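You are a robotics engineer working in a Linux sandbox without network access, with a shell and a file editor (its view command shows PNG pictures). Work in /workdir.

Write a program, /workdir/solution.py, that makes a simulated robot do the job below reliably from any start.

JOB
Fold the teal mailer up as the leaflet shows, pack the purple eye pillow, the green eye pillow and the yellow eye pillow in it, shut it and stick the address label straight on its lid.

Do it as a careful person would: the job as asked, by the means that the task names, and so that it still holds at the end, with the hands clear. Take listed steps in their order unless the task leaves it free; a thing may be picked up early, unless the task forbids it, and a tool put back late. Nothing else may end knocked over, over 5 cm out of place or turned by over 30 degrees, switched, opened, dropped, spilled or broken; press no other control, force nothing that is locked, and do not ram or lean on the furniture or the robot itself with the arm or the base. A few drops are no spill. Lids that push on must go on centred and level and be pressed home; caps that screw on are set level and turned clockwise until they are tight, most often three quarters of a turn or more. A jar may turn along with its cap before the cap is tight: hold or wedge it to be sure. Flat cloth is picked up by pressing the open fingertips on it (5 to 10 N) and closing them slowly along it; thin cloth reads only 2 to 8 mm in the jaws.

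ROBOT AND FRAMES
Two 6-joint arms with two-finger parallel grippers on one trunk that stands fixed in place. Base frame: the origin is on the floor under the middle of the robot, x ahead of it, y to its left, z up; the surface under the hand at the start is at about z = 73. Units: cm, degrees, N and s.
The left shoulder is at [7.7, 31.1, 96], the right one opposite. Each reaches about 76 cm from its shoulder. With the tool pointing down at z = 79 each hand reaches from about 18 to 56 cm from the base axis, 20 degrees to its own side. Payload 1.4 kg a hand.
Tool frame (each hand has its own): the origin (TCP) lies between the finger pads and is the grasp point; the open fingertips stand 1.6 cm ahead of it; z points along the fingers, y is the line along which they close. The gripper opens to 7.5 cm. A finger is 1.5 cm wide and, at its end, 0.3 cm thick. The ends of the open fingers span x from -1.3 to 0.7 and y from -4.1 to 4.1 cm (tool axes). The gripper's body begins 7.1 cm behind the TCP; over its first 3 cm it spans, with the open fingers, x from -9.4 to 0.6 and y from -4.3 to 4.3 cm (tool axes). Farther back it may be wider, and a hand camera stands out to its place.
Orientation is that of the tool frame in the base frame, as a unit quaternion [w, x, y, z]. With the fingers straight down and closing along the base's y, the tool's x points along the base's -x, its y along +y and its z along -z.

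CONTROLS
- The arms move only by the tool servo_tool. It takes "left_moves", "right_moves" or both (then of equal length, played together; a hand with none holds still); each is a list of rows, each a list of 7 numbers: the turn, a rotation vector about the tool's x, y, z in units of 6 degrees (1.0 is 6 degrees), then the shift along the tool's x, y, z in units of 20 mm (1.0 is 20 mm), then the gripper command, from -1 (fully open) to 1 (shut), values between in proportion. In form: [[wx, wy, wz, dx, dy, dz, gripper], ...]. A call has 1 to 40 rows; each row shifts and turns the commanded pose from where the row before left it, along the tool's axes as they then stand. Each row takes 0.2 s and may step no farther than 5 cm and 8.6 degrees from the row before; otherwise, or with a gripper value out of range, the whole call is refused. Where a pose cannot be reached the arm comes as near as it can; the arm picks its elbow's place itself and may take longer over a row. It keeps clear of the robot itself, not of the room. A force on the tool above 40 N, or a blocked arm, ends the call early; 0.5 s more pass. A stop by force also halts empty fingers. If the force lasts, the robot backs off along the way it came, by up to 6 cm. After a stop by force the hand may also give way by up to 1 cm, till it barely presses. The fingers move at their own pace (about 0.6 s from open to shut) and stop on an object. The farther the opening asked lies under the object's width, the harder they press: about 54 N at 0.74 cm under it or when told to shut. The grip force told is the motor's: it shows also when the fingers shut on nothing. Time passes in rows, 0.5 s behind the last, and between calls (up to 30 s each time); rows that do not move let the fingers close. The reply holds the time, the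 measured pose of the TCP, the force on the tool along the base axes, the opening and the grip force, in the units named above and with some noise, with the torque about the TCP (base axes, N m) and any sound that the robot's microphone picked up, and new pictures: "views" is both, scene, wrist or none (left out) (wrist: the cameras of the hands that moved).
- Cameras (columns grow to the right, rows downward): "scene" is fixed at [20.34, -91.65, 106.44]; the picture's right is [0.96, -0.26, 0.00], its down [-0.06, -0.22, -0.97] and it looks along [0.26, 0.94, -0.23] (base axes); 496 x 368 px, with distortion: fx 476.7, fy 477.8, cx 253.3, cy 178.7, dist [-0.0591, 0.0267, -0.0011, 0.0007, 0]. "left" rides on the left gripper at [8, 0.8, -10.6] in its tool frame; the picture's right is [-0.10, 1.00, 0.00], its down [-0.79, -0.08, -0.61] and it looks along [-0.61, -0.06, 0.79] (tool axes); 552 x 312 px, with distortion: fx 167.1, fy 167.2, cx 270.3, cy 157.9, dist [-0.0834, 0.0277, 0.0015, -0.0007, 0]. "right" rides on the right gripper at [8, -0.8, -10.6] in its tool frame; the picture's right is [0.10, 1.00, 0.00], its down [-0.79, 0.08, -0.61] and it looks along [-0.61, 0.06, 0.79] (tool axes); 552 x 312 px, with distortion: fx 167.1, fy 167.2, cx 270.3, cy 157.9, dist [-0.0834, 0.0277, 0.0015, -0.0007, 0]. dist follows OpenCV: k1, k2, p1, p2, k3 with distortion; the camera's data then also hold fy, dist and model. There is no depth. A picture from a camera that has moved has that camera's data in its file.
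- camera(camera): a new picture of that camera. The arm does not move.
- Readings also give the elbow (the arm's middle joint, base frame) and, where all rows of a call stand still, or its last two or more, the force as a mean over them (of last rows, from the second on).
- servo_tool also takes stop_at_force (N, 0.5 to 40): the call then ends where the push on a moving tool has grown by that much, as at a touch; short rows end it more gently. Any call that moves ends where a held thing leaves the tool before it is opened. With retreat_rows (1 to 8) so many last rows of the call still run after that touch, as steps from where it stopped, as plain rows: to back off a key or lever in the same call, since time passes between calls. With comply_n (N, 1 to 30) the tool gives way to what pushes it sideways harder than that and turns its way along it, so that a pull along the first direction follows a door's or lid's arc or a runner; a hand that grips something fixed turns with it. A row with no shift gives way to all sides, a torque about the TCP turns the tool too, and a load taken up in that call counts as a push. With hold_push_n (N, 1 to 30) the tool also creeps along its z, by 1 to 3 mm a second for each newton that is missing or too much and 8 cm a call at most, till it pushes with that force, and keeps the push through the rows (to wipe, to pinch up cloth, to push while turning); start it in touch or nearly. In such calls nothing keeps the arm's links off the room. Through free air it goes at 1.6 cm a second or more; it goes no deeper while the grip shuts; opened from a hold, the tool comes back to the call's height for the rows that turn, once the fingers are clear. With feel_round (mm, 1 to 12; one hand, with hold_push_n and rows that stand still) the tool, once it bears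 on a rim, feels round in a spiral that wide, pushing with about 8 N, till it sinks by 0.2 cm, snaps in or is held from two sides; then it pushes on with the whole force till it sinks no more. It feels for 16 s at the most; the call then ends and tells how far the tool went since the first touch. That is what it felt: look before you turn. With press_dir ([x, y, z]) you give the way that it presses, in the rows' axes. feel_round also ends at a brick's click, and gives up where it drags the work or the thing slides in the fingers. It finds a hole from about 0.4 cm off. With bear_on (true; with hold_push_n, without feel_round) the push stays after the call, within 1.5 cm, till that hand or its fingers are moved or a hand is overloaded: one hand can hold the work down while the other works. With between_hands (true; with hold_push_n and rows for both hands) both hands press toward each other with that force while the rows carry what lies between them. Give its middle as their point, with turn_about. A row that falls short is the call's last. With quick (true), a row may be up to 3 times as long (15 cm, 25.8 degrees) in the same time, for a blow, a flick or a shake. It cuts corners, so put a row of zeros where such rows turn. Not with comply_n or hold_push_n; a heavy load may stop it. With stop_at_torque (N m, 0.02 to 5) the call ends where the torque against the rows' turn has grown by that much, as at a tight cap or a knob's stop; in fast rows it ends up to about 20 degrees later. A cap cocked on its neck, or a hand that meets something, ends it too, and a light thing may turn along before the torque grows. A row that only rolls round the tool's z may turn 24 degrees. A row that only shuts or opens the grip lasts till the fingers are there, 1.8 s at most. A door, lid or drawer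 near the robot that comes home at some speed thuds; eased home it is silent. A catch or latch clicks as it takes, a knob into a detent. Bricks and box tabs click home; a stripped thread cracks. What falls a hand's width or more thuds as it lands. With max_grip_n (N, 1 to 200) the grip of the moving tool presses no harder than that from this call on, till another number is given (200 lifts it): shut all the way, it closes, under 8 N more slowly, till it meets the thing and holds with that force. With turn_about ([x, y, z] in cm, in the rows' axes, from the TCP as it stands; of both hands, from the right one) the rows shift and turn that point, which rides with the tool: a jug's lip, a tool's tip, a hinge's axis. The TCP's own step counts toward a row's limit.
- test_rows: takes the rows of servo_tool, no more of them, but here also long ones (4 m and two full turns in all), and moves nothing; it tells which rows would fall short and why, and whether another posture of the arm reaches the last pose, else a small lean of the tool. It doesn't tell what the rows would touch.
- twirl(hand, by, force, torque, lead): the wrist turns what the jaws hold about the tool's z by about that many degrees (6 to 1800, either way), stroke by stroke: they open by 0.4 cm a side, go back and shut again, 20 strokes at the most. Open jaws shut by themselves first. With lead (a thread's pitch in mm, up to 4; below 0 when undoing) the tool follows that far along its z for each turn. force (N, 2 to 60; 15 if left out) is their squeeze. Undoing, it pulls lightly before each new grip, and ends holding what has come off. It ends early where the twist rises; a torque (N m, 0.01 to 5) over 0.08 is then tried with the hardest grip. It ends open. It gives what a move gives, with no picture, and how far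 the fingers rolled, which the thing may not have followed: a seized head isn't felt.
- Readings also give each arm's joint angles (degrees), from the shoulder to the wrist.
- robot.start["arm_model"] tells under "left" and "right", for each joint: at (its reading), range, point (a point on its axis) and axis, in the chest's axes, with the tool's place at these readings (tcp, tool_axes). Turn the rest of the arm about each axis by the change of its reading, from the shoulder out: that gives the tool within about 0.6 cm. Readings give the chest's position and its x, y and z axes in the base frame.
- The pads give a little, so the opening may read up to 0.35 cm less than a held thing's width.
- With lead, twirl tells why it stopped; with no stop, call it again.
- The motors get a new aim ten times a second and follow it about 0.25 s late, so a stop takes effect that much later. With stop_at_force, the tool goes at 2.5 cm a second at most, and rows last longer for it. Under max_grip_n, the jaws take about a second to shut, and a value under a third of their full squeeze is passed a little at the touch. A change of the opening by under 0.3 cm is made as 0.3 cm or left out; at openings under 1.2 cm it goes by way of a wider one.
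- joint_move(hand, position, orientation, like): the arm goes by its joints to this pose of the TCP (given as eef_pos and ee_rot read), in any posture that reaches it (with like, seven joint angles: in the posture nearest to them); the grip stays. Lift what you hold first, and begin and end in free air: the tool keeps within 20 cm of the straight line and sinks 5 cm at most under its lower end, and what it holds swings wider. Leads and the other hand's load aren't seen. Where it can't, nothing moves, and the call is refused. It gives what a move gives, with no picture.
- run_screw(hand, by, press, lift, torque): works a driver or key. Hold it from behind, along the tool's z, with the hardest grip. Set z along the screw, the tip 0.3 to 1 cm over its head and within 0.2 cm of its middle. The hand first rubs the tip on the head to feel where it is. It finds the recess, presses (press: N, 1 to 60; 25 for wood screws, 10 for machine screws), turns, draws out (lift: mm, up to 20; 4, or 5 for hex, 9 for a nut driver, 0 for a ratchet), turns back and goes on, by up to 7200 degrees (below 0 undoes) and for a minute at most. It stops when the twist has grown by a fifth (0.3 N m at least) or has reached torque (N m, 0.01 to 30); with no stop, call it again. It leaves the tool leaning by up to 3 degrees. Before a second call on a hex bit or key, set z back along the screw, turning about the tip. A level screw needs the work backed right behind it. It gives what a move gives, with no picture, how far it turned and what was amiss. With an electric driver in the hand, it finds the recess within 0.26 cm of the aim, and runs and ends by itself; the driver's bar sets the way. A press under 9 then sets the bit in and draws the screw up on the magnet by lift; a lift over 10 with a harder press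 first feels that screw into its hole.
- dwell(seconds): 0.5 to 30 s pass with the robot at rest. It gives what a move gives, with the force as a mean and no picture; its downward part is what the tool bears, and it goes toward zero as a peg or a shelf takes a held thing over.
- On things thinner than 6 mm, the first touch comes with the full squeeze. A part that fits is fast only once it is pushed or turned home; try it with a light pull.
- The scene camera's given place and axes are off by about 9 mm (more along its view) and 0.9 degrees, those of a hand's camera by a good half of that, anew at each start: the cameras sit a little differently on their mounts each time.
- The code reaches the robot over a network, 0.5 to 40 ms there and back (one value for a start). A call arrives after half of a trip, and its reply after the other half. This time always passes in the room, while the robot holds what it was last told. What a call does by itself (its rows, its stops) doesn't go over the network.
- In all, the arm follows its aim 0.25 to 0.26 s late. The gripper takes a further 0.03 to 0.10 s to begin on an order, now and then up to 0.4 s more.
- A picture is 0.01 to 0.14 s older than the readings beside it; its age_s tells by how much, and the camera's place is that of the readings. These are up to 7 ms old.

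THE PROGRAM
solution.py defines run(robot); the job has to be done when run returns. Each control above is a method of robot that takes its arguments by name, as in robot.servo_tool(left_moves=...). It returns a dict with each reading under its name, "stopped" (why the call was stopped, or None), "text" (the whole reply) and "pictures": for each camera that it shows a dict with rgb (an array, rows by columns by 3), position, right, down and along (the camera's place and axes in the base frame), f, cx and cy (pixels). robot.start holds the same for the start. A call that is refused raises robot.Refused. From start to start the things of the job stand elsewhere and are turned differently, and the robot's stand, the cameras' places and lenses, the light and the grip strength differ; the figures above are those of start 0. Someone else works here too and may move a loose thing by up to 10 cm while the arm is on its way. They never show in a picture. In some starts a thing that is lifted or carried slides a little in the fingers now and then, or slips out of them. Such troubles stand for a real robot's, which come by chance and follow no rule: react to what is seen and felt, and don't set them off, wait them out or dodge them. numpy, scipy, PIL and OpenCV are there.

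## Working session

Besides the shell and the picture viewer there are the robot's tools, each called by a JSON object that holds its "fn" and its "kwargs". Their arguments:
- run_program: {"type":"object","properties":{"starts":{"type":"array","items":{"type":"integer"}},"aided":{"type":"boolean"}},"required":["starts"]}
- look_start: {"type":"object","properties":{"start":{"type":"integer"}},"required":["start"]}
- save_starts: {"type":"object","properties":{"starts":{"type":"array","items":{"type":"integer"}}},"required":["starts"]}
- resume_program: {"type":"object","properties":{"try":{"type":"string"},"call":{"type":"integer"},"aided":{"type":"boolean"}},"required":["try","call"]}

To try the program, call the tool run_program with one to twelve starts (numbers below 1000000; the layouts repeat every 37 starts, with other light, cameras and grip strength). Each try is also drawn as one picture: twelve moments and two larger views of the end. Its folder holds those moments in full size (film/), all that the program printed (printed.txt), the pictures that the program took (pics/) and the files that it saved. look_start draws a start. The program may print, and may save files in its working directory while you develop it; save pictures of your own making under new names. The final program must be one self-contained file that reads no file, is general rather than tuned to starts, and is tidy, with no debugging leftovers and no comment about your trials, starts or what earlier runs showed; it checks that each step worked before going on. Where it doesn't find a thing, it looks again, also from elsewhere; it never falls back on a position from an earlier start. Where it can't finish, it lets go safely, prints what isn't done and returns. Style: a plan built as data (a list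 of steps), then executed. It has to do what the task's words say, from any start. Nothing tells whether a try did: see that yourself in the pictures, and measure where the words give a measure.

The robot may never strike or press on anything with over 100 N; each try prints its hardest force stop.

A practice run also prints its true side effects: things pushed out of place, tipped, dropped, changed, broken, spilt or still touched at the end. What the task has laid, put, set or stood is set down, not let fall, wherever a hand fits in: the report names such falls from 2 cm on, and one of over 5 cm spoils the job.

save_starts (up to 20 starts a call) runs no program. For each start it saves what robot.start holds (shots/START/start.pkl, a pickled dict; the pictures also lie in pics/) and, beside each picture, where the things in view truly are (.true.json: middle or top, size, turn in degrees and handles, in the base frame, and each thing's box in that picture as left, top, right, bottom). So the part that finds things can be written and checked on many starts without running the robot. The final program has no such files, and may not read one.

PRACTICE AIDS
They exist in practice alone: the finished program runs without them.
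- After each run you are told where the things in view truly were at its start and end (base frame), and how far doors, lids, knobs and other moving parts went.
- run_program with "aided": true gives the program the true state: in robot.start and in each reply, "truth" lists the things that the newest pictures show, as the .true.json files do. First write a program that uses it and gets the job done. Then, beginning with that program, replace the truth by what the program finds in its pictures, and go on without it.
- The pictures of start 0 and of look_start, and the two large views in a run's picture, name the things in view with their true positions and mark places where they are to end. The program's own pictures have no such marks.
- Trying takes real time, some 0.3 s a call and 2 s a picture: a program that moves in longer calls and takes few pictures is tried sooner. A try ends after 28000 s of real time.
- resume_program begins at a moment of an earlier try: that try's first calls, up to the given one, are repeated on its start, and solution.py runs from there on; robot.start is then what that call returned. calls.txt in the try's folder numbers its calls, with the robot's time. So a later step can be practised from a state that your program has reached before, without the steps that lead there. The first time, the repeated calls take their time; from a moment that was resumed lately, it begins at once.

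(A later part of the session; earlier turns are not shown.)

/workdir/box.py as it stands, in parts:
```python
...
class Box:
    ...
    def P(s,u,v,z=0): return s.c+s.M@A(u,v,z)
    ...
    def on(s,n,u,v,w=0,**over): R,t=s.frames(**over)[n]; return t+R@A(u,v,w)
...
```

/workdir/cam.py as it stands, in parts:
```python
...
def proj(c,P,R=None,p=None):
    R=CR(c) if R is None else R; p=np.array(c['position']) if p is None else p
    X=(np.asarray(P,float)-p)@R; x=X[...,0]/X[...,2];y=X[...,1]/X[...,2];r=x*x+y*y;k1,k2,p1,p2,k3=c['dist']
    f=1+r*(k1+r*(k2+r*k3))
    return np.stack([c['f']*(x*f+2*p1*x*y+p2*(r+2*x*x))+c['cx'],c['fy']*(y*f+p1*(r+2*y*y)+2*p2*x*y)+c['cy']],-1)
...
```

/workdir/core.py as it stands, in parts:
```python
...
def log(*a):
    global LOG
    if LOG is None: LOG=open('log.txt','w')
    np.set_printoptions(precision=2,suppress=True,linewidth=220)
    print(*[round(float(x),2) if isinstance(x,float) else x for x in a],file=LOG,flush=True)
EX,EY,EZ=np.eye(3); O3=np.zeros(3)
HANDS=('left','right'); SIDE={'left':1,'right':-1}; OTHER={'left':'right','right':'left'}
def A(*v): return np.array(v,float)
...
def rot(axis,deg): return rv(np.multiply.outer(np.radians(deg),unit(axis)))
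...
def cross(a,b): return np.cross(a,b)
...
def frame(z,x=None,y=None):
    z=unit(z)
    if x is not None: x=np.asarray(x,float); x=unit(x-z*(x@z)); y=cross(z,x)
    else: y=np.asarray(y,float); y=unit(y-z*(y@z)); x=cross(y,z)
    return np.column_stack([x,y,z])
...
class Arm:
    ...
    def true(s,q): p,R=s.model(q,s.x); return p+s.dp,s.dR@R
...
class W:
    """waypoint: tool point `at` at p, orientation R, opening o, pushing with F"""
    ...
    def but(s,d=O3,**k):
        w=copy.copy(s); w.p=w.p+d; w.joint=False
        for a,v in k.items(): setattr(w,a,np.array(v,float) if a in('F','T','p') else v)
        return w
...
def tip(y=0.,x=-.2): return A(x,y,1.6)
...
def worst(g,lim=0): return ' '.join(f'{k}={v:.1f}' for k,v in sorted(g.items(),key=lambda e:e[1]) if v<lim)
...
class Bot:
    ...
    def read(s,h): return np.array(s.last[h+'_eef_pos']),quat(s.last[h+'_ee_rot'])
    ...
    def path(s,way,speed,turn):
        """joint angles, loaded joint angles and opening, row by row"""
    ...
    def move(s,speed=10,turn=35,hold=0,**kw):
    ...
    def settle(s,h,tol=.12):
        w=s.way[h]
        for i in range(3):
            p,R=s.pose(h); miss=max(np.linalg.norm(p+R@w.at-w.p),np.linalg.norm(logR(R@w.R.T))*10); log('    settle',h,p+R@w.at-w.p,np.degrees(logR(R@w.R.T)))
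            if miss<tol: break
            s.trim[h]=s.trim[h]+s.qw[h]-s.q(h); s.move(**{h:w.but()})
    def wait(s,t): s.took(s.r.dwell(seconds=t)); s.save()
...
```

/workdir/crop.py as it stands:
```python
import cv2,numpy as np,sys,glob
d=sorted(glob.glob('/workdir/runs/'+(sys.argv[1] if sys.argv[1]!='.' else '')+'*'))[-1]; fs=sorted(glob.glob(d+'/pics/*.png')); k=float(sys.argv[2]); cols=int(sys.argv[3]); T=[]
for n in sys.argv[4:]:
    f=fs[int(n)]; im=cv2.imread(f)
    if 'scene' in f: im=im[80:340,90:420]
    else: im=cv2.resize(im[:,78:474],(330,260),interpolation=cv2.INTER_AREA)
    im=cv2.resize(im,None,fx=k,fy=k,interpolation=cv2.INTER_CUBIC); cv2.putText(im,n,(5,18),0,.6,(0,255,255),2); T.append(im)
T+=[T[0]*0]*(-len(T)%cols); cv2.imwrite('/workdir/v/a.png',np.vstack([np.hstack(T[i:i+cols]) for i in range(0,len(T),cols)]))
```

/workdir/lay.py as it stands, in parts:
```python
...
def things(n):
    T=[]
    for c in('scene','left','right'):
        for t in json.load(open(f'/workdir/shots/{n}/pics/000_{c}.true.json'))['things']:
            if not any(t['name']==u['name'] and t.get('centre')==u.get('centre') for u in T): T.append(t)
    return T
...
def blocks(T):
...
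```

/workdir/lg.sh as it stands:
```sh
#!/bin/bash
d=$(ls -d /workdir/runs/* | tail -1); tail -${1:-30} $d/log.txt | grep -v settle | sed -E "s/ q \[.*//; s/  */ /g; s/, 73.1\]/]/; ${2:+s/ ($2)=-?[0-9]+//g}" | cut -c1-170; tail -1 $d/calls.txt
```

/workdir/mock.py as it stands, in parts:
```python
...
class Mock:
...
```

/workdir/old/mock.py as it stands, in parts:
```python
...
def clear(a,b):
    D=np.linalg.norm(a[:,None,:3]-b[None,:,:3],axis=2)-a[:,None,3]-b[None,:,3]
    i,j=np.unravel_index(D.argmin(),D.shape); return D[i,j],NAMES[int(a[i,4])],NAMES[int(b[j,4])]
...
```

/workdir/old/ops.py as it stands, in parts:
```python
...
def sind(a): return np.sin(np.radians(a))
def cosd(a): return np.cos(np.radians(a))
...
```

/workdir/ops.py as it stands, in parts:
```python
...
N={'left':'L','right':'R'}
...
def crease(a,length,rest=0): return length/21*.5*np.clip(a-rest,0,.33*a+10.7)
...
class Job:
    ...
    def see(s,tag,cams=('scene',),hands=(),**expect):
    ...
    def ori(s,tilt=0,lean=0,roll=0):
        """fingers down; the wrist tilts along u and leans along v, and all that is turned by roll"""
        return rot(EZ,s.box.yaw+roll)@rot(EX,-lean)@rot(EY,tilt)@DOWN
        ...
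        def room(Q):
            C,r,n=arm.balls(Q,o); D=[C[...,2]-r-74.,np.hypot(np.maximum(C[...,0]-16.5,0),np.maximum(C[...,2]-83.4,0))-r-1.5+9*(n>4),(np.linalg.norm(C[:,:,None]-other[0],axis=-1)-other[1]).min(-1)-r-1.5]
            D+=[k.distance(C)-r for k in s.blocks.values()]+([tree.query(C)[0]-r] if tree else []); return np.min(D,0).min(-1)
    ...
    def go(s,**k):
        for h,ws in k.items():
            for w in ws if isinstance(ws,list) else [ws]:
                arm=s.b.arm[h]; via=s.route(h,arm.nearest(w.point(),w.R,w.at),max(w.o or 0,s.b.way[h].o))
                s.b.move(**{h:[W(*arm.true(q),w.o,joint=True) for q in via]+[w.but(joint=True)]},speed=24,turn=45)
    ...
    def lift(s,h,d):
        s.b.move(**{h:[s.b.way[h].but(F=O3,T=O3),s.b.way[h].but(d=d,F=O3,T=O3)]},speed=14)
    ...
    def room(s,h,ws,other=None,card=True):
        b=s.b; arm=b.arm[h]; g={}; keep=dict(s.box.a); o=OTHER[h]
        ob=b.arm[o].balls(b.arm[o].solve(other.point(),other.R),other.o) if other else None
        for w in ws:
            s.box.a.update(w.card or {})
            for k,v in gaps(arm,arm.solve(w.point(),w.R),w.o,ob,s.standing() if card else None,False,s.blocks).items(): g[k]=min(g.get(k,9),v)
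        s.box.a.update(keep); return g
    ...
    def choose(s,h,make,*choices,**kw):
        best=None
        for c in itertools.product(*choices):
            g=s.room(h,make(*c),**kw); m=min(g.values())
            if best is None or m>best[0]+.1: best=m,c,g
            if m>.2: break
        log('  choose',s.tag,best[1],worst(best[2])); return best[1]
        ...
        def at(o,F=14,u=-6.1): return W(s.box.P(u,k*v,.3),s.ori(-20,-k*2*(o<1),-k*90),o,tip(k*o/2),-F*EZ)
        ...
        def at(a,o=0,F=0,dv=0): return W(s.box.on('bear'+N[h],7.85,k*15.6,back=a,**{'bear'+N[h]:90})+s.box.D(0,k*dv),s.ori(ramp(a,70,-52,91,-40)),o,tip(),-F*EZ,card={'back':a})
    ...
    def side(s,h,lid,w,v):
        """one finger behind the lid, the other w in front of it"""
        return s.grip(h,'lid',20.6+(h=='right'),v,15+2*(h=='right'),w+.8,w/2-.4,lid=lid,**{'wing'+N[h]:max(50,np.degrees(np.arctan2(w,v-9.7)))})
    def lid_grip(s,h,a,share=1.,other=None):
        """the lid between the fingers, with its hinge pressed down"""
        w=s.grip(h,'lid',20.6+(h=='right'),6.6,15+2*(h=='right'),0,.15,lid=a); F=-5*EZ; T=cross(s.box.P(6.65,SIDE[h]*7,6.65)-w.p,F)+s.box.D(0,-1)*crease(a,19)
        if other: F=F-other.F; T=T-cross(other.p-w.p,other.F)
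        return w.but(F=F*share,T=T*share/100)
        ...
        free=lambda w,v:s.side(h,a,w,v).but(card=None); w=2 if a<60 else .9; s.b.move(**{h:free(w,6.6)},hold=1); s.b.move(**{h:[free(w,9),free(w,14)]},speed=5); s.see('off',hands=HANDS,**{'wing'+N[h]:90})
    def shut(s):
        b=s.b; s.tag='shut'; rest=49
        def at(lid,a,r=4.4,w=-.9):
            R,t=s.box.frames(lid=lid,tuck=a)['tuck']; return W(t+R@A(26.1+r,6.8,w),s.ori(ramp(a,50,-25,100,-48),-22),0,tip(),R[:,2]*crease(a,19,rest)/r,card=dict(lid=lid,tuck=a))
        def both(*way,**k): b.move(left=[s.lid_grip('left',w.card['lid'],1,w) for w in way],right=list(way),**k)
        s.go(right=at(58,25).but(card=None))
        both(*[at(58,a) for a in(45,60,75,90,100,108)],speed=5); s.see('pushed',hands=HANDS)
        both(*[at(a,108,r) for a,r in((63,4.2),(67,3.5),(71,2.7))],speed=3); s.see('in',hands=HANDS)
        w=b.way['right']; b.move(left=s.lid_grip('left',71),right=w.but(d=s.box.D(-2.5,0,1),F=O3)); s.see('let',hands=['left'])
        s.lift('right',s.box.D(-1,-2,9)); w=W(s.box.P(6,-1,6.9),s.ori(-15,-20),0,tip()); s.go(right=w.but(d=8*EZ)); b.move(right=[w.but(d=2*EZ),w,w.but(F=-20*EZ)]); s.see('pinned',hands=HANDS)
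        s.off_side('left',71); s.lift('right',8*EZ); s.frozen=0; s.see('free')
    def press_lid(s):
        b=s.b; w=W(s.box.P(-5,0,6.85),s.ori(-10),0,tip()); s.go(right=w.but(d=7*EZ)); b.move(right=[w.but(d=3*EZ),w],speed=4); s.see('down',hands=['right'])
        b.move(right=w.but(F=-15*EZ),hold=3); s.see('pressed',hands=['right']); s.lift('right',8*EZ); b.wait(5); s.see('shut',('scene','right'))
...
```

View /workdir/v/a.png

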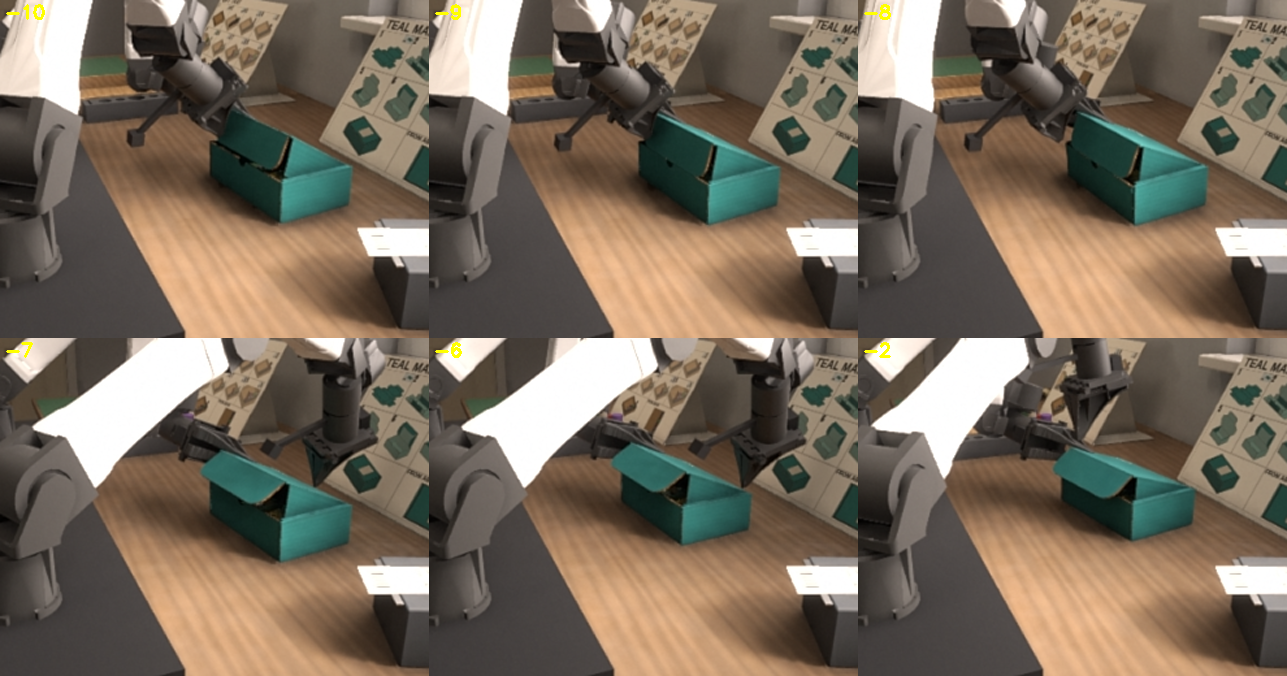

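```bash
cd /workdir; cp ops.py old/ops_075.py; python3 - <<'E'
import re
t=open('ops.py').read()
a=t.index("    def shut(s):"); b=t.index("    def press_lid(s):")
new='''    def let_lid(s,h,a):
        b=s.b; free=lambda w,v:s.side(h,a,w,v).but(card=None); b.move(**{h:[s.lid_grip(h,a+8),s.lid_grip(h,a,0)]},turn=20)
        b.move(**{h:free(2.2,6.8)},hold=1); s.see('opened',hands=[h]); b.move(**{h:[free(3.4,9.3),free(3.4,15)]},speed=5); s.frozen=0; s.see('off',**{'wing'+N[h]:95,'lid':a})
    def straddle(s,l,t,r,tilt,o=None,out=0,rest=(30,49)):
        """one finger on the tuck, r from its crease, and the other on the lid"""
        D=s.box.D; e=lambda a:D(-sind(a),0,cosd(a)); corner=s.box.P(6.65,0,6.66)+12.94*e(l); p=corner+r*e(l+t)-.15*e(l+t+90)+D(-out,0)
        z=D(-sind(tilt),0,-cosd(tilt)); y=cross(z,D(0,-1)); y=y*np.sign(y@D(1,0)); n=-e(l+90)
        if o is None: o=np.clip(((corner-p)@n+.15)/(y@n),0,7.5)
        R=frame(z,x=D(0,-1)); k=np.sign(R[:,1]@y); f=crease(t,19,rest[1])/r; g=(crease(l,21,rest[0])-f*(r+12.94*cosd(t)))/(12.94*sind(t))
        return W(p,R,o,tip(-k*o/2),f*e(l+t+90)+g*e(l+t),card=dict(lid=l,tuck=t))
    def shut(s):
        b=s.b; s.tag='shut'; D=s.box.D; l,t=s.box.a['lid'],s.box.a['tuck']; at=s.straddle
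        def make(back,up): w=W(s.box.P(7.15,0,5.6),frame(-D(sind(back),cosd(back)*cosd(up),cosd(back)*sind(up)),x=EZ),0,tip()); return [w.but(d=D(1.5,0)),w]
        far,stop=make(*s.choose('left',make,(25,20,30),(45,35,55))); s.go(left=far); b.move(left=stop); b.settle('left'); s.frozen=1
        def both(*way,**k): b.move(left=[stop.but(F=-D(1,0)*max(w.F@D(1,0)-.3,0)) for w in way],right=list(way),**k)
        w=at(l,t,3.9,-10,7.5).but(F=O3); s.go(right=w.but(d=3*EZ)); b.move(right=w.but(d=.6*EZ)); b.settle('right'); s.see('ready',hands=HANDS)
        both(at(42,54,3.9,-10,7.5),at(50,60,3.9,-14,7.5),at(55,72,3.8,-18,7.5),speed=5); s.see('72',hands=HANDS)
        both(at(56,85,3.7,-22),at(56,100,3.6,-26),at(56,114,3.6,-30),speed=4); s.see('114',hands=HANDS)
        b.settle('left'); b.settle('right'); s.see('settled',hands=HANDS)
        both(at(63,112,3.6,-28),at(70,108,3.5,-26),speed=3); s.see('in',hands=HANDS)
        w=W(s.box.on('lid',22.5,0,-.15,lid=71),b.way['right'].R,6,b.way['right'].at*A(1,0,1)-A(0,3*np.sign(b.way['right'].at[1]),0),-2*EZ); b.move(left=stop,right=w); s.see('let',hands=HANDS)
        b.move(right=[w.but(p=s.box.on('lid',22.5+d,0,-.15,lid=a),R=at(a,90,3,tilt).R,F=-F*EZ) for a,d,tilt,F in((80,.5,-15,3),(90,1.5,-5,5))],speed=4); s.see('down',hands=HANDS)
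        b.move(right=b.way['right'].but(F=-15*EZ),hold=3); s.see('pressed',hands=['right']); s.lift('right',6*EZ); b.wait(5); s.frozen=0; s.see('shut',('scene','right'))
'''
open('ops.py','w').write(t[:a]+new+t[b:])
E
cat > solution.py <<'E'
import sys; sys.path.insert(0,'/workdir')
from ops import *
def run(robot):
    s=Job(robot); b=s.b; s.frozen=1; s.see('start')
    try: s.let_lid('left',29); s.shut()
    except RuntimeError as e: log(e)
E
python3 mock.py 30 075 440
```

```text
   near limit left [57.  1. 79.] [ 0.  16.2] [14. 86. 24. 61. 42. 90.]
shut left [55.  1. 79.] {} table:plate=-5.7 outerL:plate=-1.7 topL:plate=-1.5 back:plate=-1.3 bearL:plate=-1.3 innerL:plate=-0.9 lid:plate=-0.4 wingL:plate=-0.4
   near limit left [55.  1. 79.] [ 2. 69.] [ 11.  98.  24.  86.   5. 116.]
shut left [55.  1. 79.] {} table:plate=-3.2 outerL:plate=-1.4 topL:plate=-1.1 back:plate=-1.0 bearL:plate=-1.0 innerL:plate=-0.6 wingL:plate=-0.3 lid:plate=-0.2
   near limit left [55.  1. 79.] [ 2. 69.] [ 11.  98.  24.  86.   5. 116.]
   near limit left [55.  1. 79.] [ 2. 69.] [ 11.  98.  24.  86.   5. 116.]
   near limit left [55.  1. 79.] [ 2. 69.] [ 11.  98.  24.  86.   5. 116.]
   near limit right [45. -0. 95.] [ 0.5 18.2] [ 43.  55.  24.  86.  95. -73.]
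   near limit right [45. -0. 93.] [ 0.5 19.3] [ 43.  58.  24.  86.  94. -74.]
   near limit right [45. -0. 93.] [ 0.5 19.3] [ 43.  58.  24.  86.  94. -74.]
   near limit right [45. -0. 93.] [ 0.5 19.3] [ 43.  58.  24.  86.  94. -74.]
   near limit right [45. -0. 93.] [ 0.5 19.3] [ 43.  58.  24.  86.  94. -74.]
ready left [55.  1. 79.] {} table:plate=-3.2 outerL:plate=-1.4 topL:plate=-1.1 back:plate=-1.0 bearL:plate=-1.0 innerL:plate=-0.6 wingL:plate=-0.3 lid:plate=-0.2
   near limit left [55.  1. 79.] [ 2. 69.] [ 11.  98.  24.  86.   5. 116.]
ready left [55.  1. 79.] {} table:plate=-3.2 outerL:plate=-1.4 topL:plate=-1.1 back:plate=-1.0 bearL:plate=-1.0 innerL:plate=-0.6 lid:plate=-0.2 wingL:plate=-0.2
   near limit left [55.  1. 79.] [ 2. 69.] [ 11.  98.  24.  86.   5. 116.]
ready left [55.  1. 79.] {} table:plate=-3.2 outerL:plate=-1.4 topL:plate=-1.1 back:plate=-1.0 bearL:plate=-1.0 innerL:plate=-0.6 lid:plate=-0.2 wingL:plate=-0.2
   near limit left [55.  1. 79.] [ 2. 69.] [ 11.  98.  24.  86.   5. 116.]
72 left [55.  1. 79.] {} table:plate=-3.2 outerL:plate=-1.4 topL:plate=-1.1 back:plate=-1.0 bearL:plate=-1.0 innerL:plate=-0.6 lid:plate=-0.2 wingL:plate=-0.2
   near limit left [55.  1. 79.] [ 2. 69.] [ 11.  98.  24.  86.   5. 116.]
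72 left [55.  1. 79.] {} table:plate=-3.2 outerL:plate=-1.4 topL:plate=-1.1 back:plate=-1.0 bearL:plate=-1.0 innerL:plate=-0.6 lid:plate=-0.2 wingL:plate=-0.2
   near limit left [55.  1. 79.] [ 2. 69.] [ 11.  98.  24.  86.   5. 116.]
72 left [55.  1. 79.] {} table:plate=-3.2 outerL:plate=-1.4 topL:plate=-1.1 back:plate=-1.0 bearL:plate=-1.0 innerL:plate=-0.6 lid:plate=-0.2 wingL:plate=-0.2
   near limit left [55.  1. 79.] [ 2. 69.] [ 11.  98.  24.  86.   5. 116.]
114 left [55.  1. 79.] {} table:plate=-3.2 outerL:plate=-1.4 topL:plate=-1.1 back:plate=-1.0 bearL:plate=-1.0 innerL:plate=-0.6 lid:plate=-0.2 wingL:plate=-0.2
   near limit left [55.  1. 79.] [ 2. 69.] [ 11.  98.  24.  86.   5. 116.]
   near limit left [55.  1. 79.] [ 2. 69.] [ 11.  98.  24.  86.   5. 116.]
   near limit left [55.  1. 79.] [ 2. 69.] [ 11.  98.  24.  86.   5. 116.]
settled left [55.  1. 79.] {} table:plate=-3.2 outerL:plate=-1.4 topL:plate=-1.1 back:plate=-1.0 bearL:plate=-1.0 innerL:plate=-0.6 lid:plate=-0.2 wingL:plate=-0.2
   near limit left [55.  1. 79.] [ 2. 69.] [ 11.  98.  24.  86.   5. 116.]
settled left [55.  1. 79.] {} table:plate=-3.2 outerL:plate=-1.4 topL:plate=-1.1 back:plate=-1.0 bearL:plate=-1.0 innerL:plate=-0.6 lid:plate=-0.2 wingL:plate=-0.2
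   near limit left [55.  1. 79.] [ 2. 69.] [ 11.  98.  24.  86.   5. 116.]
in left [55.  1. 79.] {} table:plate=-3.2 outerL:plate=-1.4 topL:plate=-1.1 back:plate=-1.0 bearL:plate=-1.0 innerL:plate=-0.6 lid:plate=-0.2 wingL:plate=-0.2
   near limit left [55.  1. 79.] [ 2. 69.] [ 11.  98.  24.  86.   5. 116.]
dry run: 25 calls 49 s
```

```bash
cd /workdir; cat > /tmp/t.py <<'E'
import sys; sys.path.insert(0,'/workdir')
import os; os.chdir('/tmp/mock')
from ops import *
from mock import Mock
s=Job(Mock(30)); s.blocks.clear(); B=s.box
B.a.update(front=90,back=90,fearL=90,fearR=90,bearL=90,bearR=90,outerL=90,outerR=90,topL=90,topR=90,innerL=90,innerR=90,wingL=95,wingR=95,tuck=49,lid=30)
def best(h,make,*ch,**k):
    r=[(min(min(s.room(h,make(*c),**k).values()),1),c) for c in itertools.product(*ch)]; m,c=max(r,key=lambda e:e[0]); return f'{m:.1f}{c}'+worst(s.room(h,make(*c),**k))
for x,y,yaw in((44,0,0),(41,0,0),(38,0,0),(41,6,0),(41,-5,0),(41,0,-15),(41,0,15),(38,0,30),(38,0,60),(38,0,90)):
    B.c[:2]=x,y; B.yaw=yaw; D=B.D
    side=worst({k:v for k,v in s.room('left',[s.lid_grip('left',a) for a in(29,58)]+[s.side('left',29,3.4,15)],card=False).items()})
    stop=best('left',lambda t,l,r:[W(B.P(7.15,0,5.6),s.ori(t,l,r),0,tip())],(0,15,30),(0,25,50),(-60,-30,0,30,60,90))
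    def st(k,lean):
        ws=[s.straddle(30,49,3.9,-20,7.5),s.straddle(56,114,3.6,-30),s.straddle(70,108,3.5,-26)]
        return [w.but(R=rot(D(1,0),lean)@w.R@rot(EZ,k),at=rot(EZ,k)@w.at) for w in ws]
    print(x,y,yaw,'side',side,'| stop',stop,'| str',best('right',st,(0,180),(0,)))
E
python3 /tmp/t.py
```

```text
44 0 0 side  | stop -1.1(0, 25, 30)lid:camera=-1.1 tuck:camera=-0.6 | str 1.0(0, 0)
41 0 0 side q4=-1.4 | stop 1.0(15, 0, 60) | str 1.0(0, 0)
38 0 0 side q4=-4.1 | stop 1.0(15, 0, 60) | str 1.0(0, 0)
41 6 0 side q6=-9.6 | stop 1.0(15, 0, 60) | str 1.0(0, 0)
41 -5 0 side q4=-2.0 | stop -0.4(15, 0, 60)q3=-0.4 | str 1.0(0, 0)
41 0 -15 side q6=-13.0 | stop 0.1(0, 0, 90) | str 1.0(0, 0)
41 0 15 side q4=-8.5 | stop 1.0(0, 50, -30) | str 1.0(0, 0)
38 0 30 side q4=-14.4 shoulder:motor=-1.2 | stop 1.0(0, 25, -60) | str 1.0(0, 0)
38 0 60 side shelf:camera=-3.8 q4=-3.4 q3=-2.1 shelf:motor=-0.6 | stop 1.0(0, 25, -60) | str 1.0(0, 0)
38 0 90 side shelf:camera=-3.8 | stop 1.0(0, 25, -60) | str 1.0(180, 0)
```

```bash
cd /workdir; python3 - <<'E'
t=open('ops.py').read()
t=t.replace("""b.move(**{h:[s.lid_grip(h,a+8),s.lid_grip(h,a,0)]},turn=20)
""","""s.box.c[:2]=42,0; b.move(**{h:[s.lid_grip(h,a+8,.3),s.lid_grip(h,a,0)]},turn=20)
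""")
t=t.replace("""        def make(back,up): w=W(s.box.P(7.15,0,5.6),frame(-D(sind(back),cosd(back)*cosd(up),cosd(back)*sind(up)),x=EZ),0,tip()); return [w.but(d=D(1.5,0)),w]
        far,stop=make(*s.choose('left',make,(25,20,30),(45,35,55))); s.go(left=far)""","""        stop=W(s.box.P(7.2,0,5.6),s.ori(15,0,60),0,tip()); s.go(left=stop.but(d=D(1.5,0,2)))""")
t=t.replace("w=at(l,t,3.9,-10,7.5)","w=at(l,t,3.9,-20,7.5)").replace("at(42,54,3.9,-10,7.5),at(50,60,3.9,-14,7.5),at(55,72,3.8,-18,7.5)","at(42,54,3.9,-20,7.5),at(50,60,3.9,-20,7.5),at(55,72,3.8,-20,7.5)")
open('ops.py','w').write(t)
E
python3 mock.py 30 075 440 | uniq | cut -c1-150
```

```text
shut right [39. -0. 95.] {'lid': 29, 'tuck': 49} arm:plate=-1.8
shut right [39. -0. 93.] {'lid': 29, 'tuck': 49} arm:wrist=-1.5
ready left [49.  1. 79.] {} arm:forearm=-1.5
ready right [36. -0. 89.] {'lid': 42, 'tuck': 54} arm:wrist=-1.6
ready left [49.  1. 79.] {} arm:forearm=-1.5
ready right [35. -0. 87.] {'lid': 50, 'tuck': 60} arm:wrist=-0.7
ready left [49.  1. 79.] {} arm:forearm=-1.5
ready right [35. -0. 85.] {'lid': 55, 'tuck': 72} arm:wrist=-0.0
72 left [49.  1. 79.] {} arm:forearm=-0.0
pressed right [38. -0. 86.] {} arm:wrist=-0.4
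dry run: 17 calls 39 s
```

```bash
cd /workdir; cat > /tmp/t.py <<'E'
import sys; sys.path.insert(0,'/workdir')
import os; os.chdir('/tmp/mock')
from ops import *
from mock import Mock
s=Job(Mock(30)); s.blocks.clear(); B=s.box
B.a.update(front=90,back=90,fearL=90,fearR=90,bearL=90,bearR=90,outerL=90,outerR=90,topL=90,topR=90,innerL=90,innerR=90,wingL=95,wingR=95,tuck=49,lid=30)
for x,y,yaw in((42,0,0),(42,3,0),(42,-3,0)):
    B.c[:2]=x,y; B.yaw=yaw; D=B.D; out=[]
    for lean in(0,15,30):
        ws=[s.straddle(30,49,3.9,-20,7.5),s.straddle(56,114,3.6,-30),s.straddle(70,108,3.5,-26),s.straddle(90,90,.5,-10,6)]
        ws=[w.but(R=w.R@rot(EY,-lean*np.sign(w.R[1,0])*-1)) for w in ws]
        for t,l,r in itertools.product((5,15,25,35,45),(-15,0,15,30,45),(0,30,45,60,75,90)):
            st=W(B.P(7.2,1.5,5.6),s.ori(t,l,r),0,tip()); g=s.room('left',[st])
            if min(g.values())<-.2: continue
            g.update({'R'+k:v for k,v in s.room('right',ws,st).items()}); out.append((round(min(g.values()),1),lean,(t,l,r),worst(g,.8)))
    print(x,y,ws[0].R[:,2]); [print('  ',o) for o in sorted(out)[::-1][:5]]
E
python3 /tmp/t.py
```

```text
42 0 [ 0.29619813  0.5        -0.81379768]
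   (np.float64(1.6), 30, (35, -15, 75), '')
   (np.float64(1.6), 15, (35, -15, 75), '')
   (np.float64(1.6), 0, (35, -15, 75), '')
   (np.float64(1.5), 30, (45, -15, 75), '')
   (np.float64(1.5), 15, (45, -15, 75), '')
42 3 [ 0.29619813  0.5        -0.81379768]
   (np.float64(2.0), 30, (35, -15, 75), '')
   (np.float64(2.0), 15, (35, -15, 75), '')
   (np.float64(1.7), 0, (35, -15, 75), '')
   (np.float64(1.5), 30, (45, -15, 75), '')
   (np.float64(1.5), 15, (45, -15, 75), '')
42 -3 [ 0.29619813  0.5        -0.81379768]
   (np.float64(1.5), 30, (45, -15, 75), '')
   (np.float64(1.5), 15, (45, -15, 75), '')
   (np.float64(1.5), 0, (45, -15, 75), '')
   (np.float64(0.7), 30, (45, 30, 45), 'lid:camera=0.7 wingL:camera=0.8')
   (np.float64(0.7), 15, (45, 30, 45), 'lid:camera=0.7 wingL:camera=0.8')
```

```bash
cd /workdir; python3 - <<'E'
t=open('ops.py').read()
t=t.replace("stop=W(s.box.P(7.2,0,5.6),s.ori(15,0,60),0,tip())","stop=W(s.box.P(7.3,1,5.6),s.ori(35,-15,75),0,tip())").replace("s.box.c[:2]=42,0;","s.box.c[:2]=42.5,1;")
t=t.replace("""        return W(p,R,o,tip(-k*o/2),f*e(l+t+90)""","""        return W(p,R@rot(EY,-10),o,tip(-k*o/2),f*e(l+t+90)""")
open('ops.py','w').write(t)
E
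python3 mock.py 30 075 440 | uniq | cut -c1-150
```

```text
dry run: 18 calls 40 s
```

{"fn": "resume_program", "kwargs": {"try": "075_start30", "call": 440, "aided": true}}

```text
start 30: the program ran to its end; ended at 637 s after 40 calls; force stops 0; side effects: none; picture: runs/076_start30/film.png
truly, at the start (base frame, cm): teal mailer middle [36.7, -0.6, 73.1], turned -88.0 degrees; eye pillow middle [27.8, 32.5, 73.9], turned 168.0 degrees; teal mailer inside top [37.1, -0.6, 73.3], turned -88.0 degrees; eye pillow middle [40.8, 34.3, 73.9], turned -74.0 degrees; eye pillow middle [60.6, 27.5, 73.9], turned 162.0 degrees; address label middle [46.6, -32.0, 80.5], turned -115.0 degrees; foam insert middle [36.7, 53.5, 75.3], turned -89.0 degrees; teal mailer front wall middle [26.8, -1.0, 73.1], turned to 0.0 degrees (shut 90.0, open 0.0); teal mailer right front ear middle [27.5, -14.5, 73.1], turned to -0.0 degrees (shut 90.0, open 0.0); gift tray middle [36.7, 72.0, 75.1], turned -90.0 degrees; teal mailer right outer wall middle [37.3, -14.7, 73.1], turned to 0.0 degrees (shut 90.0, open 0.0); teal mailer left front ear middle [26.3, 12.4, 73.1], turned to -0.0 degrees (shut 90.0, open 0.0); teal mailer right wall top middle [37.4, -18.3, 73.1], turned to 0.0 degrees (shut 90.0, open 0.0); teal mailer left outer wall middle [36.1, 13.5, 73.1], turned to 0.0 degrees (shut 90.0, open 0.0); teal mailer back wall middle [46.6, -0.2, 73.1], turned to -0.0 degrees (shut 90.0, open 0.0); teal mailer right inner wall middle [37.6, -21.8, 73.1], turned to 0.0 degrees (shut 90.0, open 0.0)
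truly, at the end (base frame, cm): teal mailer middle [40.9, 1.1, 73.1], turned -86.0 degrees; eye pillow middle [41.8, -5.4, 74.2], turned 96.0 degrees; teal mailer inside top [41.3, 1.2, 73.3], turned -86.0 degrees; eye pillow middle [40.7, 7.8, 74.2], turned -88.0 degrees; eye pillow middle [40.6, 1.3, 74.2], turned 105.0 degrees; address label middle [46.6, -32.0, 80.5], turned -115.0 degrees; teal mailer back wall middle [47.5, 1.6, 76.4], turned to 91.0 degrees (shut 90.0, open 0.0); teal mailer tuck flap middle [34.6, 0.7, 78.4], turned to 96.9 degrees (shut 90.0, open 0.0); teal mailer lid middle [41.0, 1.1, 80.5], turned to 81.4 degrees (shut 90.0, open 0.0); teal mailer front wall middle [34.2, 0.7, 76.4], turned to 89.3 degrees (shut 90.0, open 0.0); teal mailer right wall top middle [41.7, -9.4, 79.7], turned to 83.7 degrees (shut 90.0, open 0.0); teal mailer right lid wing middle [41.2, -8.4, 78.1], turned to 94.1 degrees (shut 90.0, open 0.0); teal mailer left lid wing middle [39.9, 10.1, 78.2], turned to 107.4 degrees (shut 90.0, open 0.0); teal mailer left wall top middle [40.2, 11.6, 79.7], turned to 90.0 degrees (shut 90.0, open 0.0); teal mailer right front ear middle [38.0, -9.6, 76.3], turned to 89.6 degrees (shut 90.0, open 0.0); teal mailer left outer wall middle [40.2, 12.0, 76.4], turned to 89.6 degrees (shut 90.0, open 0.0)
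truly, parts that move: teal mailer front wall turns from 90 (shut) to 0 (open) degrees: 0 at the start, 0 to 89.5 on the way, 89.3 at the end; teal mailer right front ear turns from 90 (shut) to 0 (open) degrees: -0 at the start, -0 to 89.6 on the way, 89.6 at the end; teal mailer right outer wall turns from 90 (shut) to 0 (open) degrees: 0 at the start, 0 to 90 on the way, 89.6 at the end; teal mailer left front ear turns from 90 (shut) to 0 (open) degrees: -0 at the start, -0 to -0 on the way, -0 at the end; teal mailer right wall top turns from 90 (shut) to 0 (open) degrees: 0 at the start, 0 to 85.3 on the way, 83.7 at the end; teal mailer left outer wall turns from 90 (shut) to 0 (open) degrees: 0 at the start, 0 to 89.6 on the way, 89.6 at the end; teal mailer back wall turns from 90 (shut) to 0 (open) degrees: -0 at the start, -0 to 91.2 on the way, 91 at the end; teal mailer right inner wall turns from 90 (shut) to 0 (open) degrees: 0 at the start, 0 to 95.6 on the way, 95.6 at the end
```

```bash
cd /workdir; ./lg.sh 50 'bw|[lr](fe|be|iw|ow|wt)'; python3 crop.py . 1.2 4 -12 -11 -10 -9 -8 -7 -6 -5 -4 -3 -2 -1
```

```text
resumed True
[start] t=589.6 n=1 [48.6, 0.3, 73.4] -83.0 1 fw=90 llwg=172 l=57 rlwg=95 tf=49
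[opened] t=592.7 n=2 [43.1, 1.1] -83.0 0 fw=90 llwg=135 l=26 rlwg=95 tf=49
 left err [ 0.06 0.28 -0.2 ] [0.2 0.1 0.3] push [-0.8 0.4 1.1] o 2.97 0.4
[off] t=595.4 n=3 [43.1, 1.1] -83.0 0 llwg=104 l=27 rlwg=95 tf=49
[ready] t=614.0 n=4 [43.1, 1.1] -83.0 0 llwg=104 l=27 rlwg=95 tf=49
 left err [ 0.14 -0.06 0.26] [ 0. -0. -0.2] push [-0.1 -0.3 0. ] o 0.0 43.4
 right err [0.04 0.06 0.05] [ 0.2 -0.2 -0.1] push [-0.5 -0.4 2.4] o 7.47 0.2
[72] t=616.6 n=5 [43.1, 1.1] -83.0 0 fw=90 llwg=103 l=49 rlwg=95 tf=79
 left err [-0.55 -0.04 -0.11] [ 0.2 1.3 -0.3] push [-1. -0.3 0.7] o 0.0 43.1
 right err [ 0.53 -0.07 0.59] [ 0. -0.8 -0.5] push [ 2.1 0.7 -2.6] o 7.47 1.2
[114] t=618.2 n=6 [43.1, 1.1] -83.0 0 fw=90 llwg=103 l=52 rlwg=95 tf=115
 left err [-0.68 -0.14 -0.03] [ 0.3 1.5 -0.3] push [-4.2 -0.6 0.6] o 0.0 42.8
 right err [ 0.38 -0.28 0.6 ] [-0.2 -0.3 -0.8] push [ 5. 1. -2.1] o 3.96 1.2
 left err [-0.27 -0.13 -0.13] [-0.1 0.6 -0.4] push [-1.5 0.1 0.9] o 0.0 42.9
 right err [ 0.29 -0.04 0.1 ] [-0.1 -0.5 -0. ] push [ 2.2 1.5 -2.1] o 3.89 1.2
[in] t=624.8 n=8 [43.5, 1.3] -84.0 0 fw=90 llwg=103 l=58 rlwg=95 tf=115
 left err [-0.13 -0.15 -0.04] [-0.2 -0.1 -0.2] push [-2.1 0.1 0.8] o 0.0 43.0
 right err [1.01 0.48 1.22] [ 0.7 -2.5 -0.7] push [ 4.5 2.4 -5.9] o 4.76 5.2
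[let] t=625.7 n=9 [41.9, 1.2] -85.0 0 fw=89 llwg=103 l=69 rlwg=95 tf=103
 left err [1.68 0.03 0.27] [-1. -4. 0.8] push [0.3 0.7 0.8] o 0.0 43.3
 right err [-0.39 0.75 -0.09] [0.5 0.8 0.8] push [-2.2 -0.3 -1.1] o 5.98 1.2
[down] t=627.4 n=10 [41.2, 1.2] -86.0 0 fw=89 llwg=104 l=81 rlwg=95 tf=97
 left err [1.65 0.03 0.23] [-1. -4. 0.8] push [0.3 0.7 0.9] o 0.0 43.1
 right err [0.24 0.81 1.04] [ 0.7 -0.8 0.7] push [-0.5 0.8 -9.2] o 5.98 1.2
[pressed] t=629.2 n=11 [41.2, 1.2] -86.0 0 fw=89 llwg=106 l=82 rlwg=94 tf=96
 right err [-0.01 0.77 0.75] [ 0.9 -0.1 0.6] push [ -0.5 0.7 -18.3] o 5.98 1.1
[shut] t=636.6 n=13 [40.9, 1.1] -86.0 0 fw=89 llwg=107 l=81 rlwg=94 tf=97
480 636.6 s camera
```

View /workdir/v/a.png

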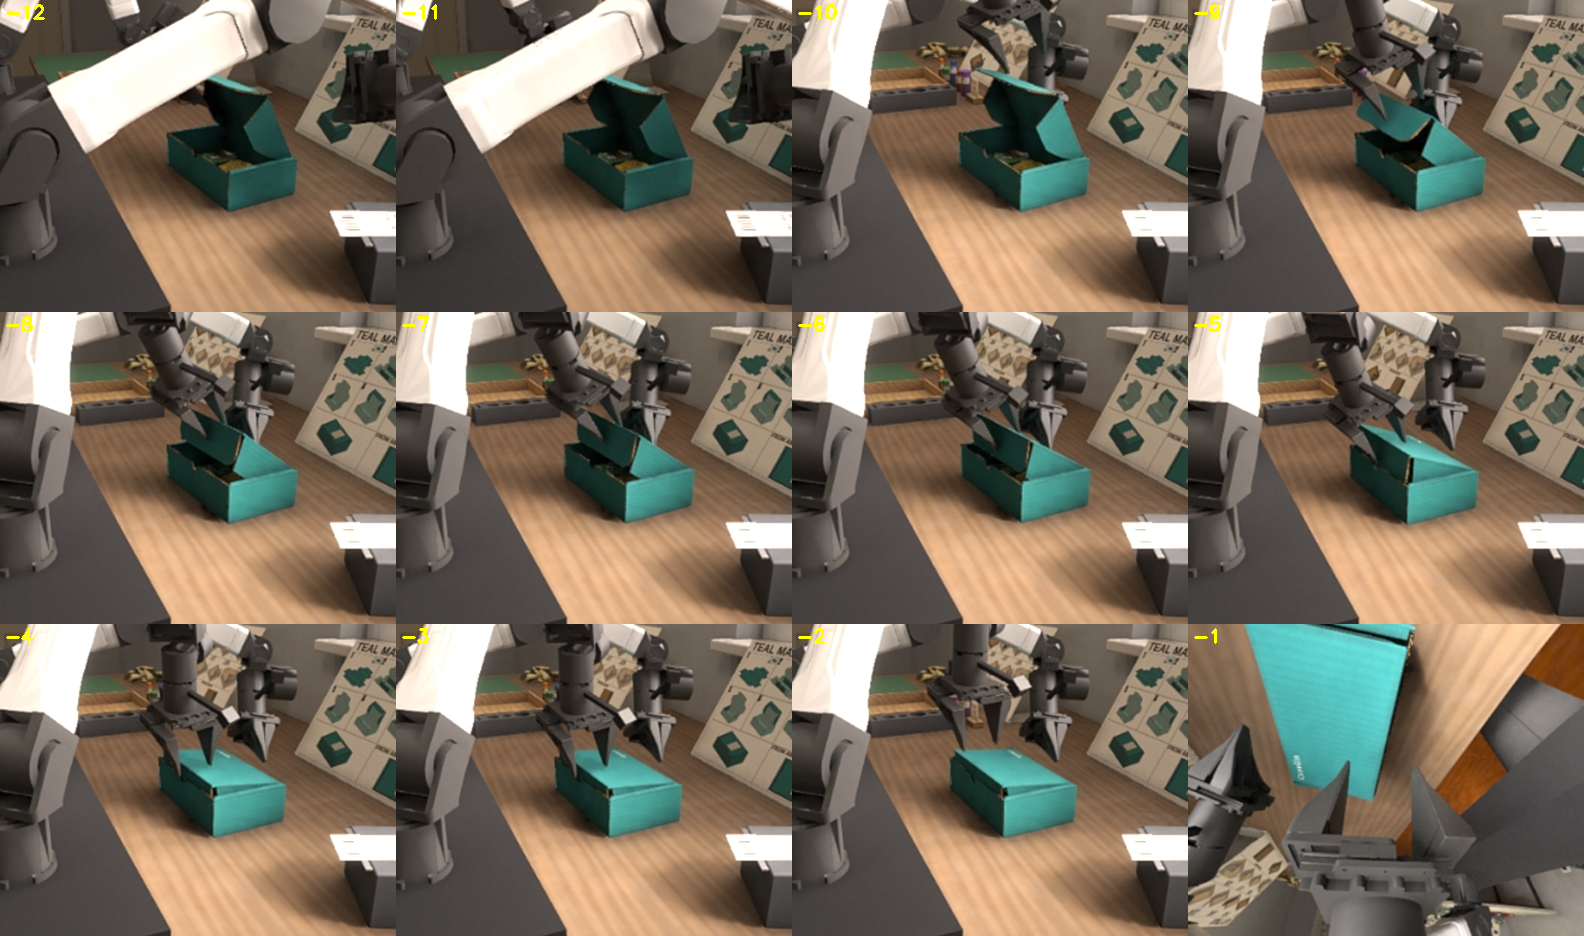

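```bash
cd /workdir; python3 - <<'E'
import json,cv2,numpy as np,pickle
from lay import things
from cam import *
for t in things(30):
    if t['name'] in('address label','eye pillow','teal mailer','teal mailer lid') or 'goal' in t['name'] or 'feed' in t['name']: print({k:v for k,v in t.items() if k!='box'})
d=json.load(open('shots/30/pics/000_scene.true.json')); print({k:v for k,v in d.items() if k!='things'})
T=[]
for n in(0,3,5,12,22,30):
    p=pickle.load(open(f'shots/{n}/start.pkl','rb'))['pictures']['scene']; t=[t for t in things(n) if t['name']=='address label'][0]
    u,v=proj(p,np.array(t['centre'])).astype(int); im=np.pad(p['rgb'],((100,100),(100,100),(0,0)))[v+65:v+175,u+30:u+190]
    T.append(cv2.resize(im[...,::-1],None,fx=2.6,fy=2.6,interpolation=cv2.INTER_CUBIC))
cv2.imwrite('v/a.png',np.vstack([np.hstack(T[:3]),np.hstack(T[3:])]))
E
```

```text
{'name': 'teal mailer', 'centre': [36.7, -0.6, 73.1], 'size': [21.6, 13.3, 0.3], 'yaw': -88.0, 'tilt': 0, 'foot_top_z': [73.0, 73.3]}
{'name': 'eye pillow', 'centre': [27.8, 32.5, 73.9], 'size': [5.4, 11.8, 1.8], 'yaw': 168.0, 'tilt': 0, 'foot_top_z': [73.0, 74.8]}
{'name': 'eye pillow', 'centre': [40.8, 34.3, 73.9], 'size': [5.4, 11.8, 1.8], 'yaw': -74.0, 'tilt': 0, 'foot_top_z': [73.0, 74.8]}
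{'name': 'eye pillow', 'centre': [60.6, 27.5, 73.9], 'size': [5.4, 11.8, 1.8], 'yaw': 162.0, 'tilt': 0, 'foot_top_z': [73.0, 74.8]}
{'name': 'address label', 'centre': [46.6, -32.0, 80.5], 'size': [6.0, 9.0, 0.0], 'yaw': -115.0, 'tilt': 0, 'foot_top_z': [80.4, 80.6]}
{'time_s': 0.0}
```

View /workdir/v/a.png

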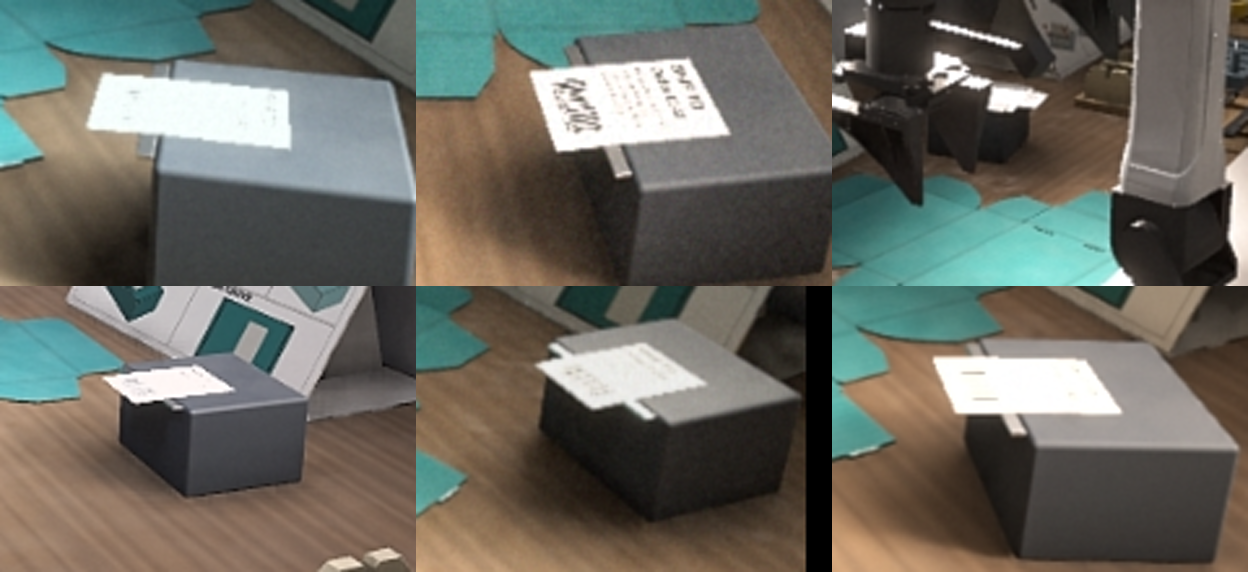

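```bash
cd /workdir; cat > /tmp/t.py <<'E'
import sys; sys.path.insert(0,'/workdir')
import os; os.chdir('/tmp/mock')
from ops import *
from lay import things
from mock import Mock
s=Job(Mock(30)); B=s.box
B.a.update(front=90,back=90,fearL=90,fearR=90,bearL=90,bearR=90,outerL=90,outerR=90,topL=90,topR=90,innerL=90,innerR=90,wingL=95,wingR=95,tuck=90,lid=90); B.c[:2]=42,1; B.yaw=0
def pinch(p,az,dip,k,o=0):
    z=A(cosd(az)*cosd(dip),sind(az)*cosd(dip),-sind(dip)); return W(p,frame(z,y=k*EZ),o,tip())
AL=range(-90,91,15)
for dip in(15,35):
  print('dip',dip,list(AL))
  for n in range(0,37,2):
    s.blocks.clear(); s.blocks.update({k:v for k,v in blocks(things(n)).items() if k=='feeder'})
    if not s.blocks: continue
    s.blocks['feeder'].room=-.2; t=[t for t in things(n) if t['name']=='address label'][0]; az=t['yaw']+90; R=rot(EZ,az); row=''
    for k in(1,-1):
        for al in AL:
            w=pinch(A(*t['centre'])+R@A(-3.2,-np.sign(al)*min(abs(al)/40,1.7),0),az+al,dip,k,1.5); g=s.room('right',[w,w.but(d=-3*w.R[:,2])]); row+='#' if min(g.values())>0 else min(g,key=g.get).replace('q','')[0]
        row+='  '
    print('%2d'%n,t['centre'][:2],'%4d'%az,row)
  s.blocks.clear()
  for x,y in((42,1),(47,1),(42,-6)):
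   B.c[:2]=x,y
   print('put',x,y,[''.join('#' if min(g.values())>0 else min(g,key=g.get).replace('q','')[0] for g in [s.room('right',[pinch(B.P(-3*cosd(az),-3.5,7.6),az,dip,k)]) for az in range(-30,181,15)]) for k in(1,-1)])
  B.c[:2]=42,1
E
python3 /tmp/t.py
```

```text
dip 15 [-90, -75, -60, -45, -30, -15, 0, 15, 30, 45, 60, 75, 90]
 0 [47.6, -43.8]  -32 446664444##f4  444###4444666  
 2 [54.6, -34.3]    7 666#444###444  4f##444466644  
 4 [52.5, -35.7]   32 6#444####4444  ff44446664444  
 6 [59.2, -32.6]  -20 44666#44###f3  444####44#666  
 8 [51.8, -22.1]    6 4666#444###f4  44iwt44446664  
10 [56.3, -25.7]  -18 44466#444##ff  444ttt#444#66  
12 [57.9, -41.7]   -5 466#44#####44  4f###444#6644  
14 [51.5, -42.4]    9 66#444####444  ff#4444666444  
16 [50.6, -38.9]  -25 446664444##f4  444###4444666  
18 [48.9, -34.4]    1 66664444###44  4i##444466644  
20 [45.9, -24.7]  -35 44446664444ff  44444tt#44446  
22 [51.3, -35.5]   -8 46664444###44  44###44446664  
24 [59.6, -34.3]   30 6##4#####4444  ff#444#664444  
26 [47.3, -52.5]   -8 66#444####444  ff##444666444  
28 [59.9, -40.5]   20 66#4#####4444  ff##44#666444  
30 [46.6, -32.0]  -25 4466664444#ff  444l##4444466  
32 [48.2, -31.4]   17 6664444###444  tf#4444466644  
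34 [53.1, -39.8]   29 6#444###44444  ff44446664444  
36 [47.9, -40.0]    9 664444####444  ff#4444666444  
put 42 1 ['66s444####44444', 'f#ss444#6644444']
put 47 1 ['66#44#####44444', 'f###444#6644444']
put 42 -6 ['664444####44444', 'f#s444466644444']
dip 35 [-90, -75, -60, -45, -30, -15, 0, 15, 30, 45, 60, 75, 90]
 0 [47.6, -43.8]  -32 466666######f  44#######6666  
 2 [54.6, -34.3]    7 6666#######44  f######666664  
 4 [52.5, -35.7]   32 66#######4444  f####66666444  
 6 [59.2, -32.6]  -20 466666######f  443######6666  
 8 [51.8, -22.1]    6 66666#######4  4#######66666  
10 [56.3, -25.7]  -18 446666######f  444#######666  
12 [57.9, -41.7]   -5 6666#######34  3#######66664  
14 [51.5, -42.4]    9 666#######444  f#####6666644  
16 [50.6, -38.9]  -25 466666######f  44#######6666  
18 [48.9, -34.4]    1 6666########4  f#######66666  
20 [45.9, -24.7]  -35 44666666####f  4444#######66  
22 [51.3, -35.5]   -8 66666#######4  4#######66666  
24 [59.6, -34.3]   30 66#######3444  f#####6666444  
26 [47.3, -52.5]   -8 666#######444  f######666664  
28 [59.9, -40.5]   20 66#######3444  f#####6666644  
30 [46.6, -32.0]  -25 466666######f  44########666  
32 [48.2, -31.4]   17 666########44  f######666664  
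34 [53.1, -39.8]   29 66#######4444  f####66666444  
36 [47.9, -40.0]    9 666########44  f######666664  
put 42 1 ['666#######44444', '#######66666444']
put 47 1 ['666#######34444', '#######66664444']
put 42 -6 ['666#######44444', '######666664444']
```

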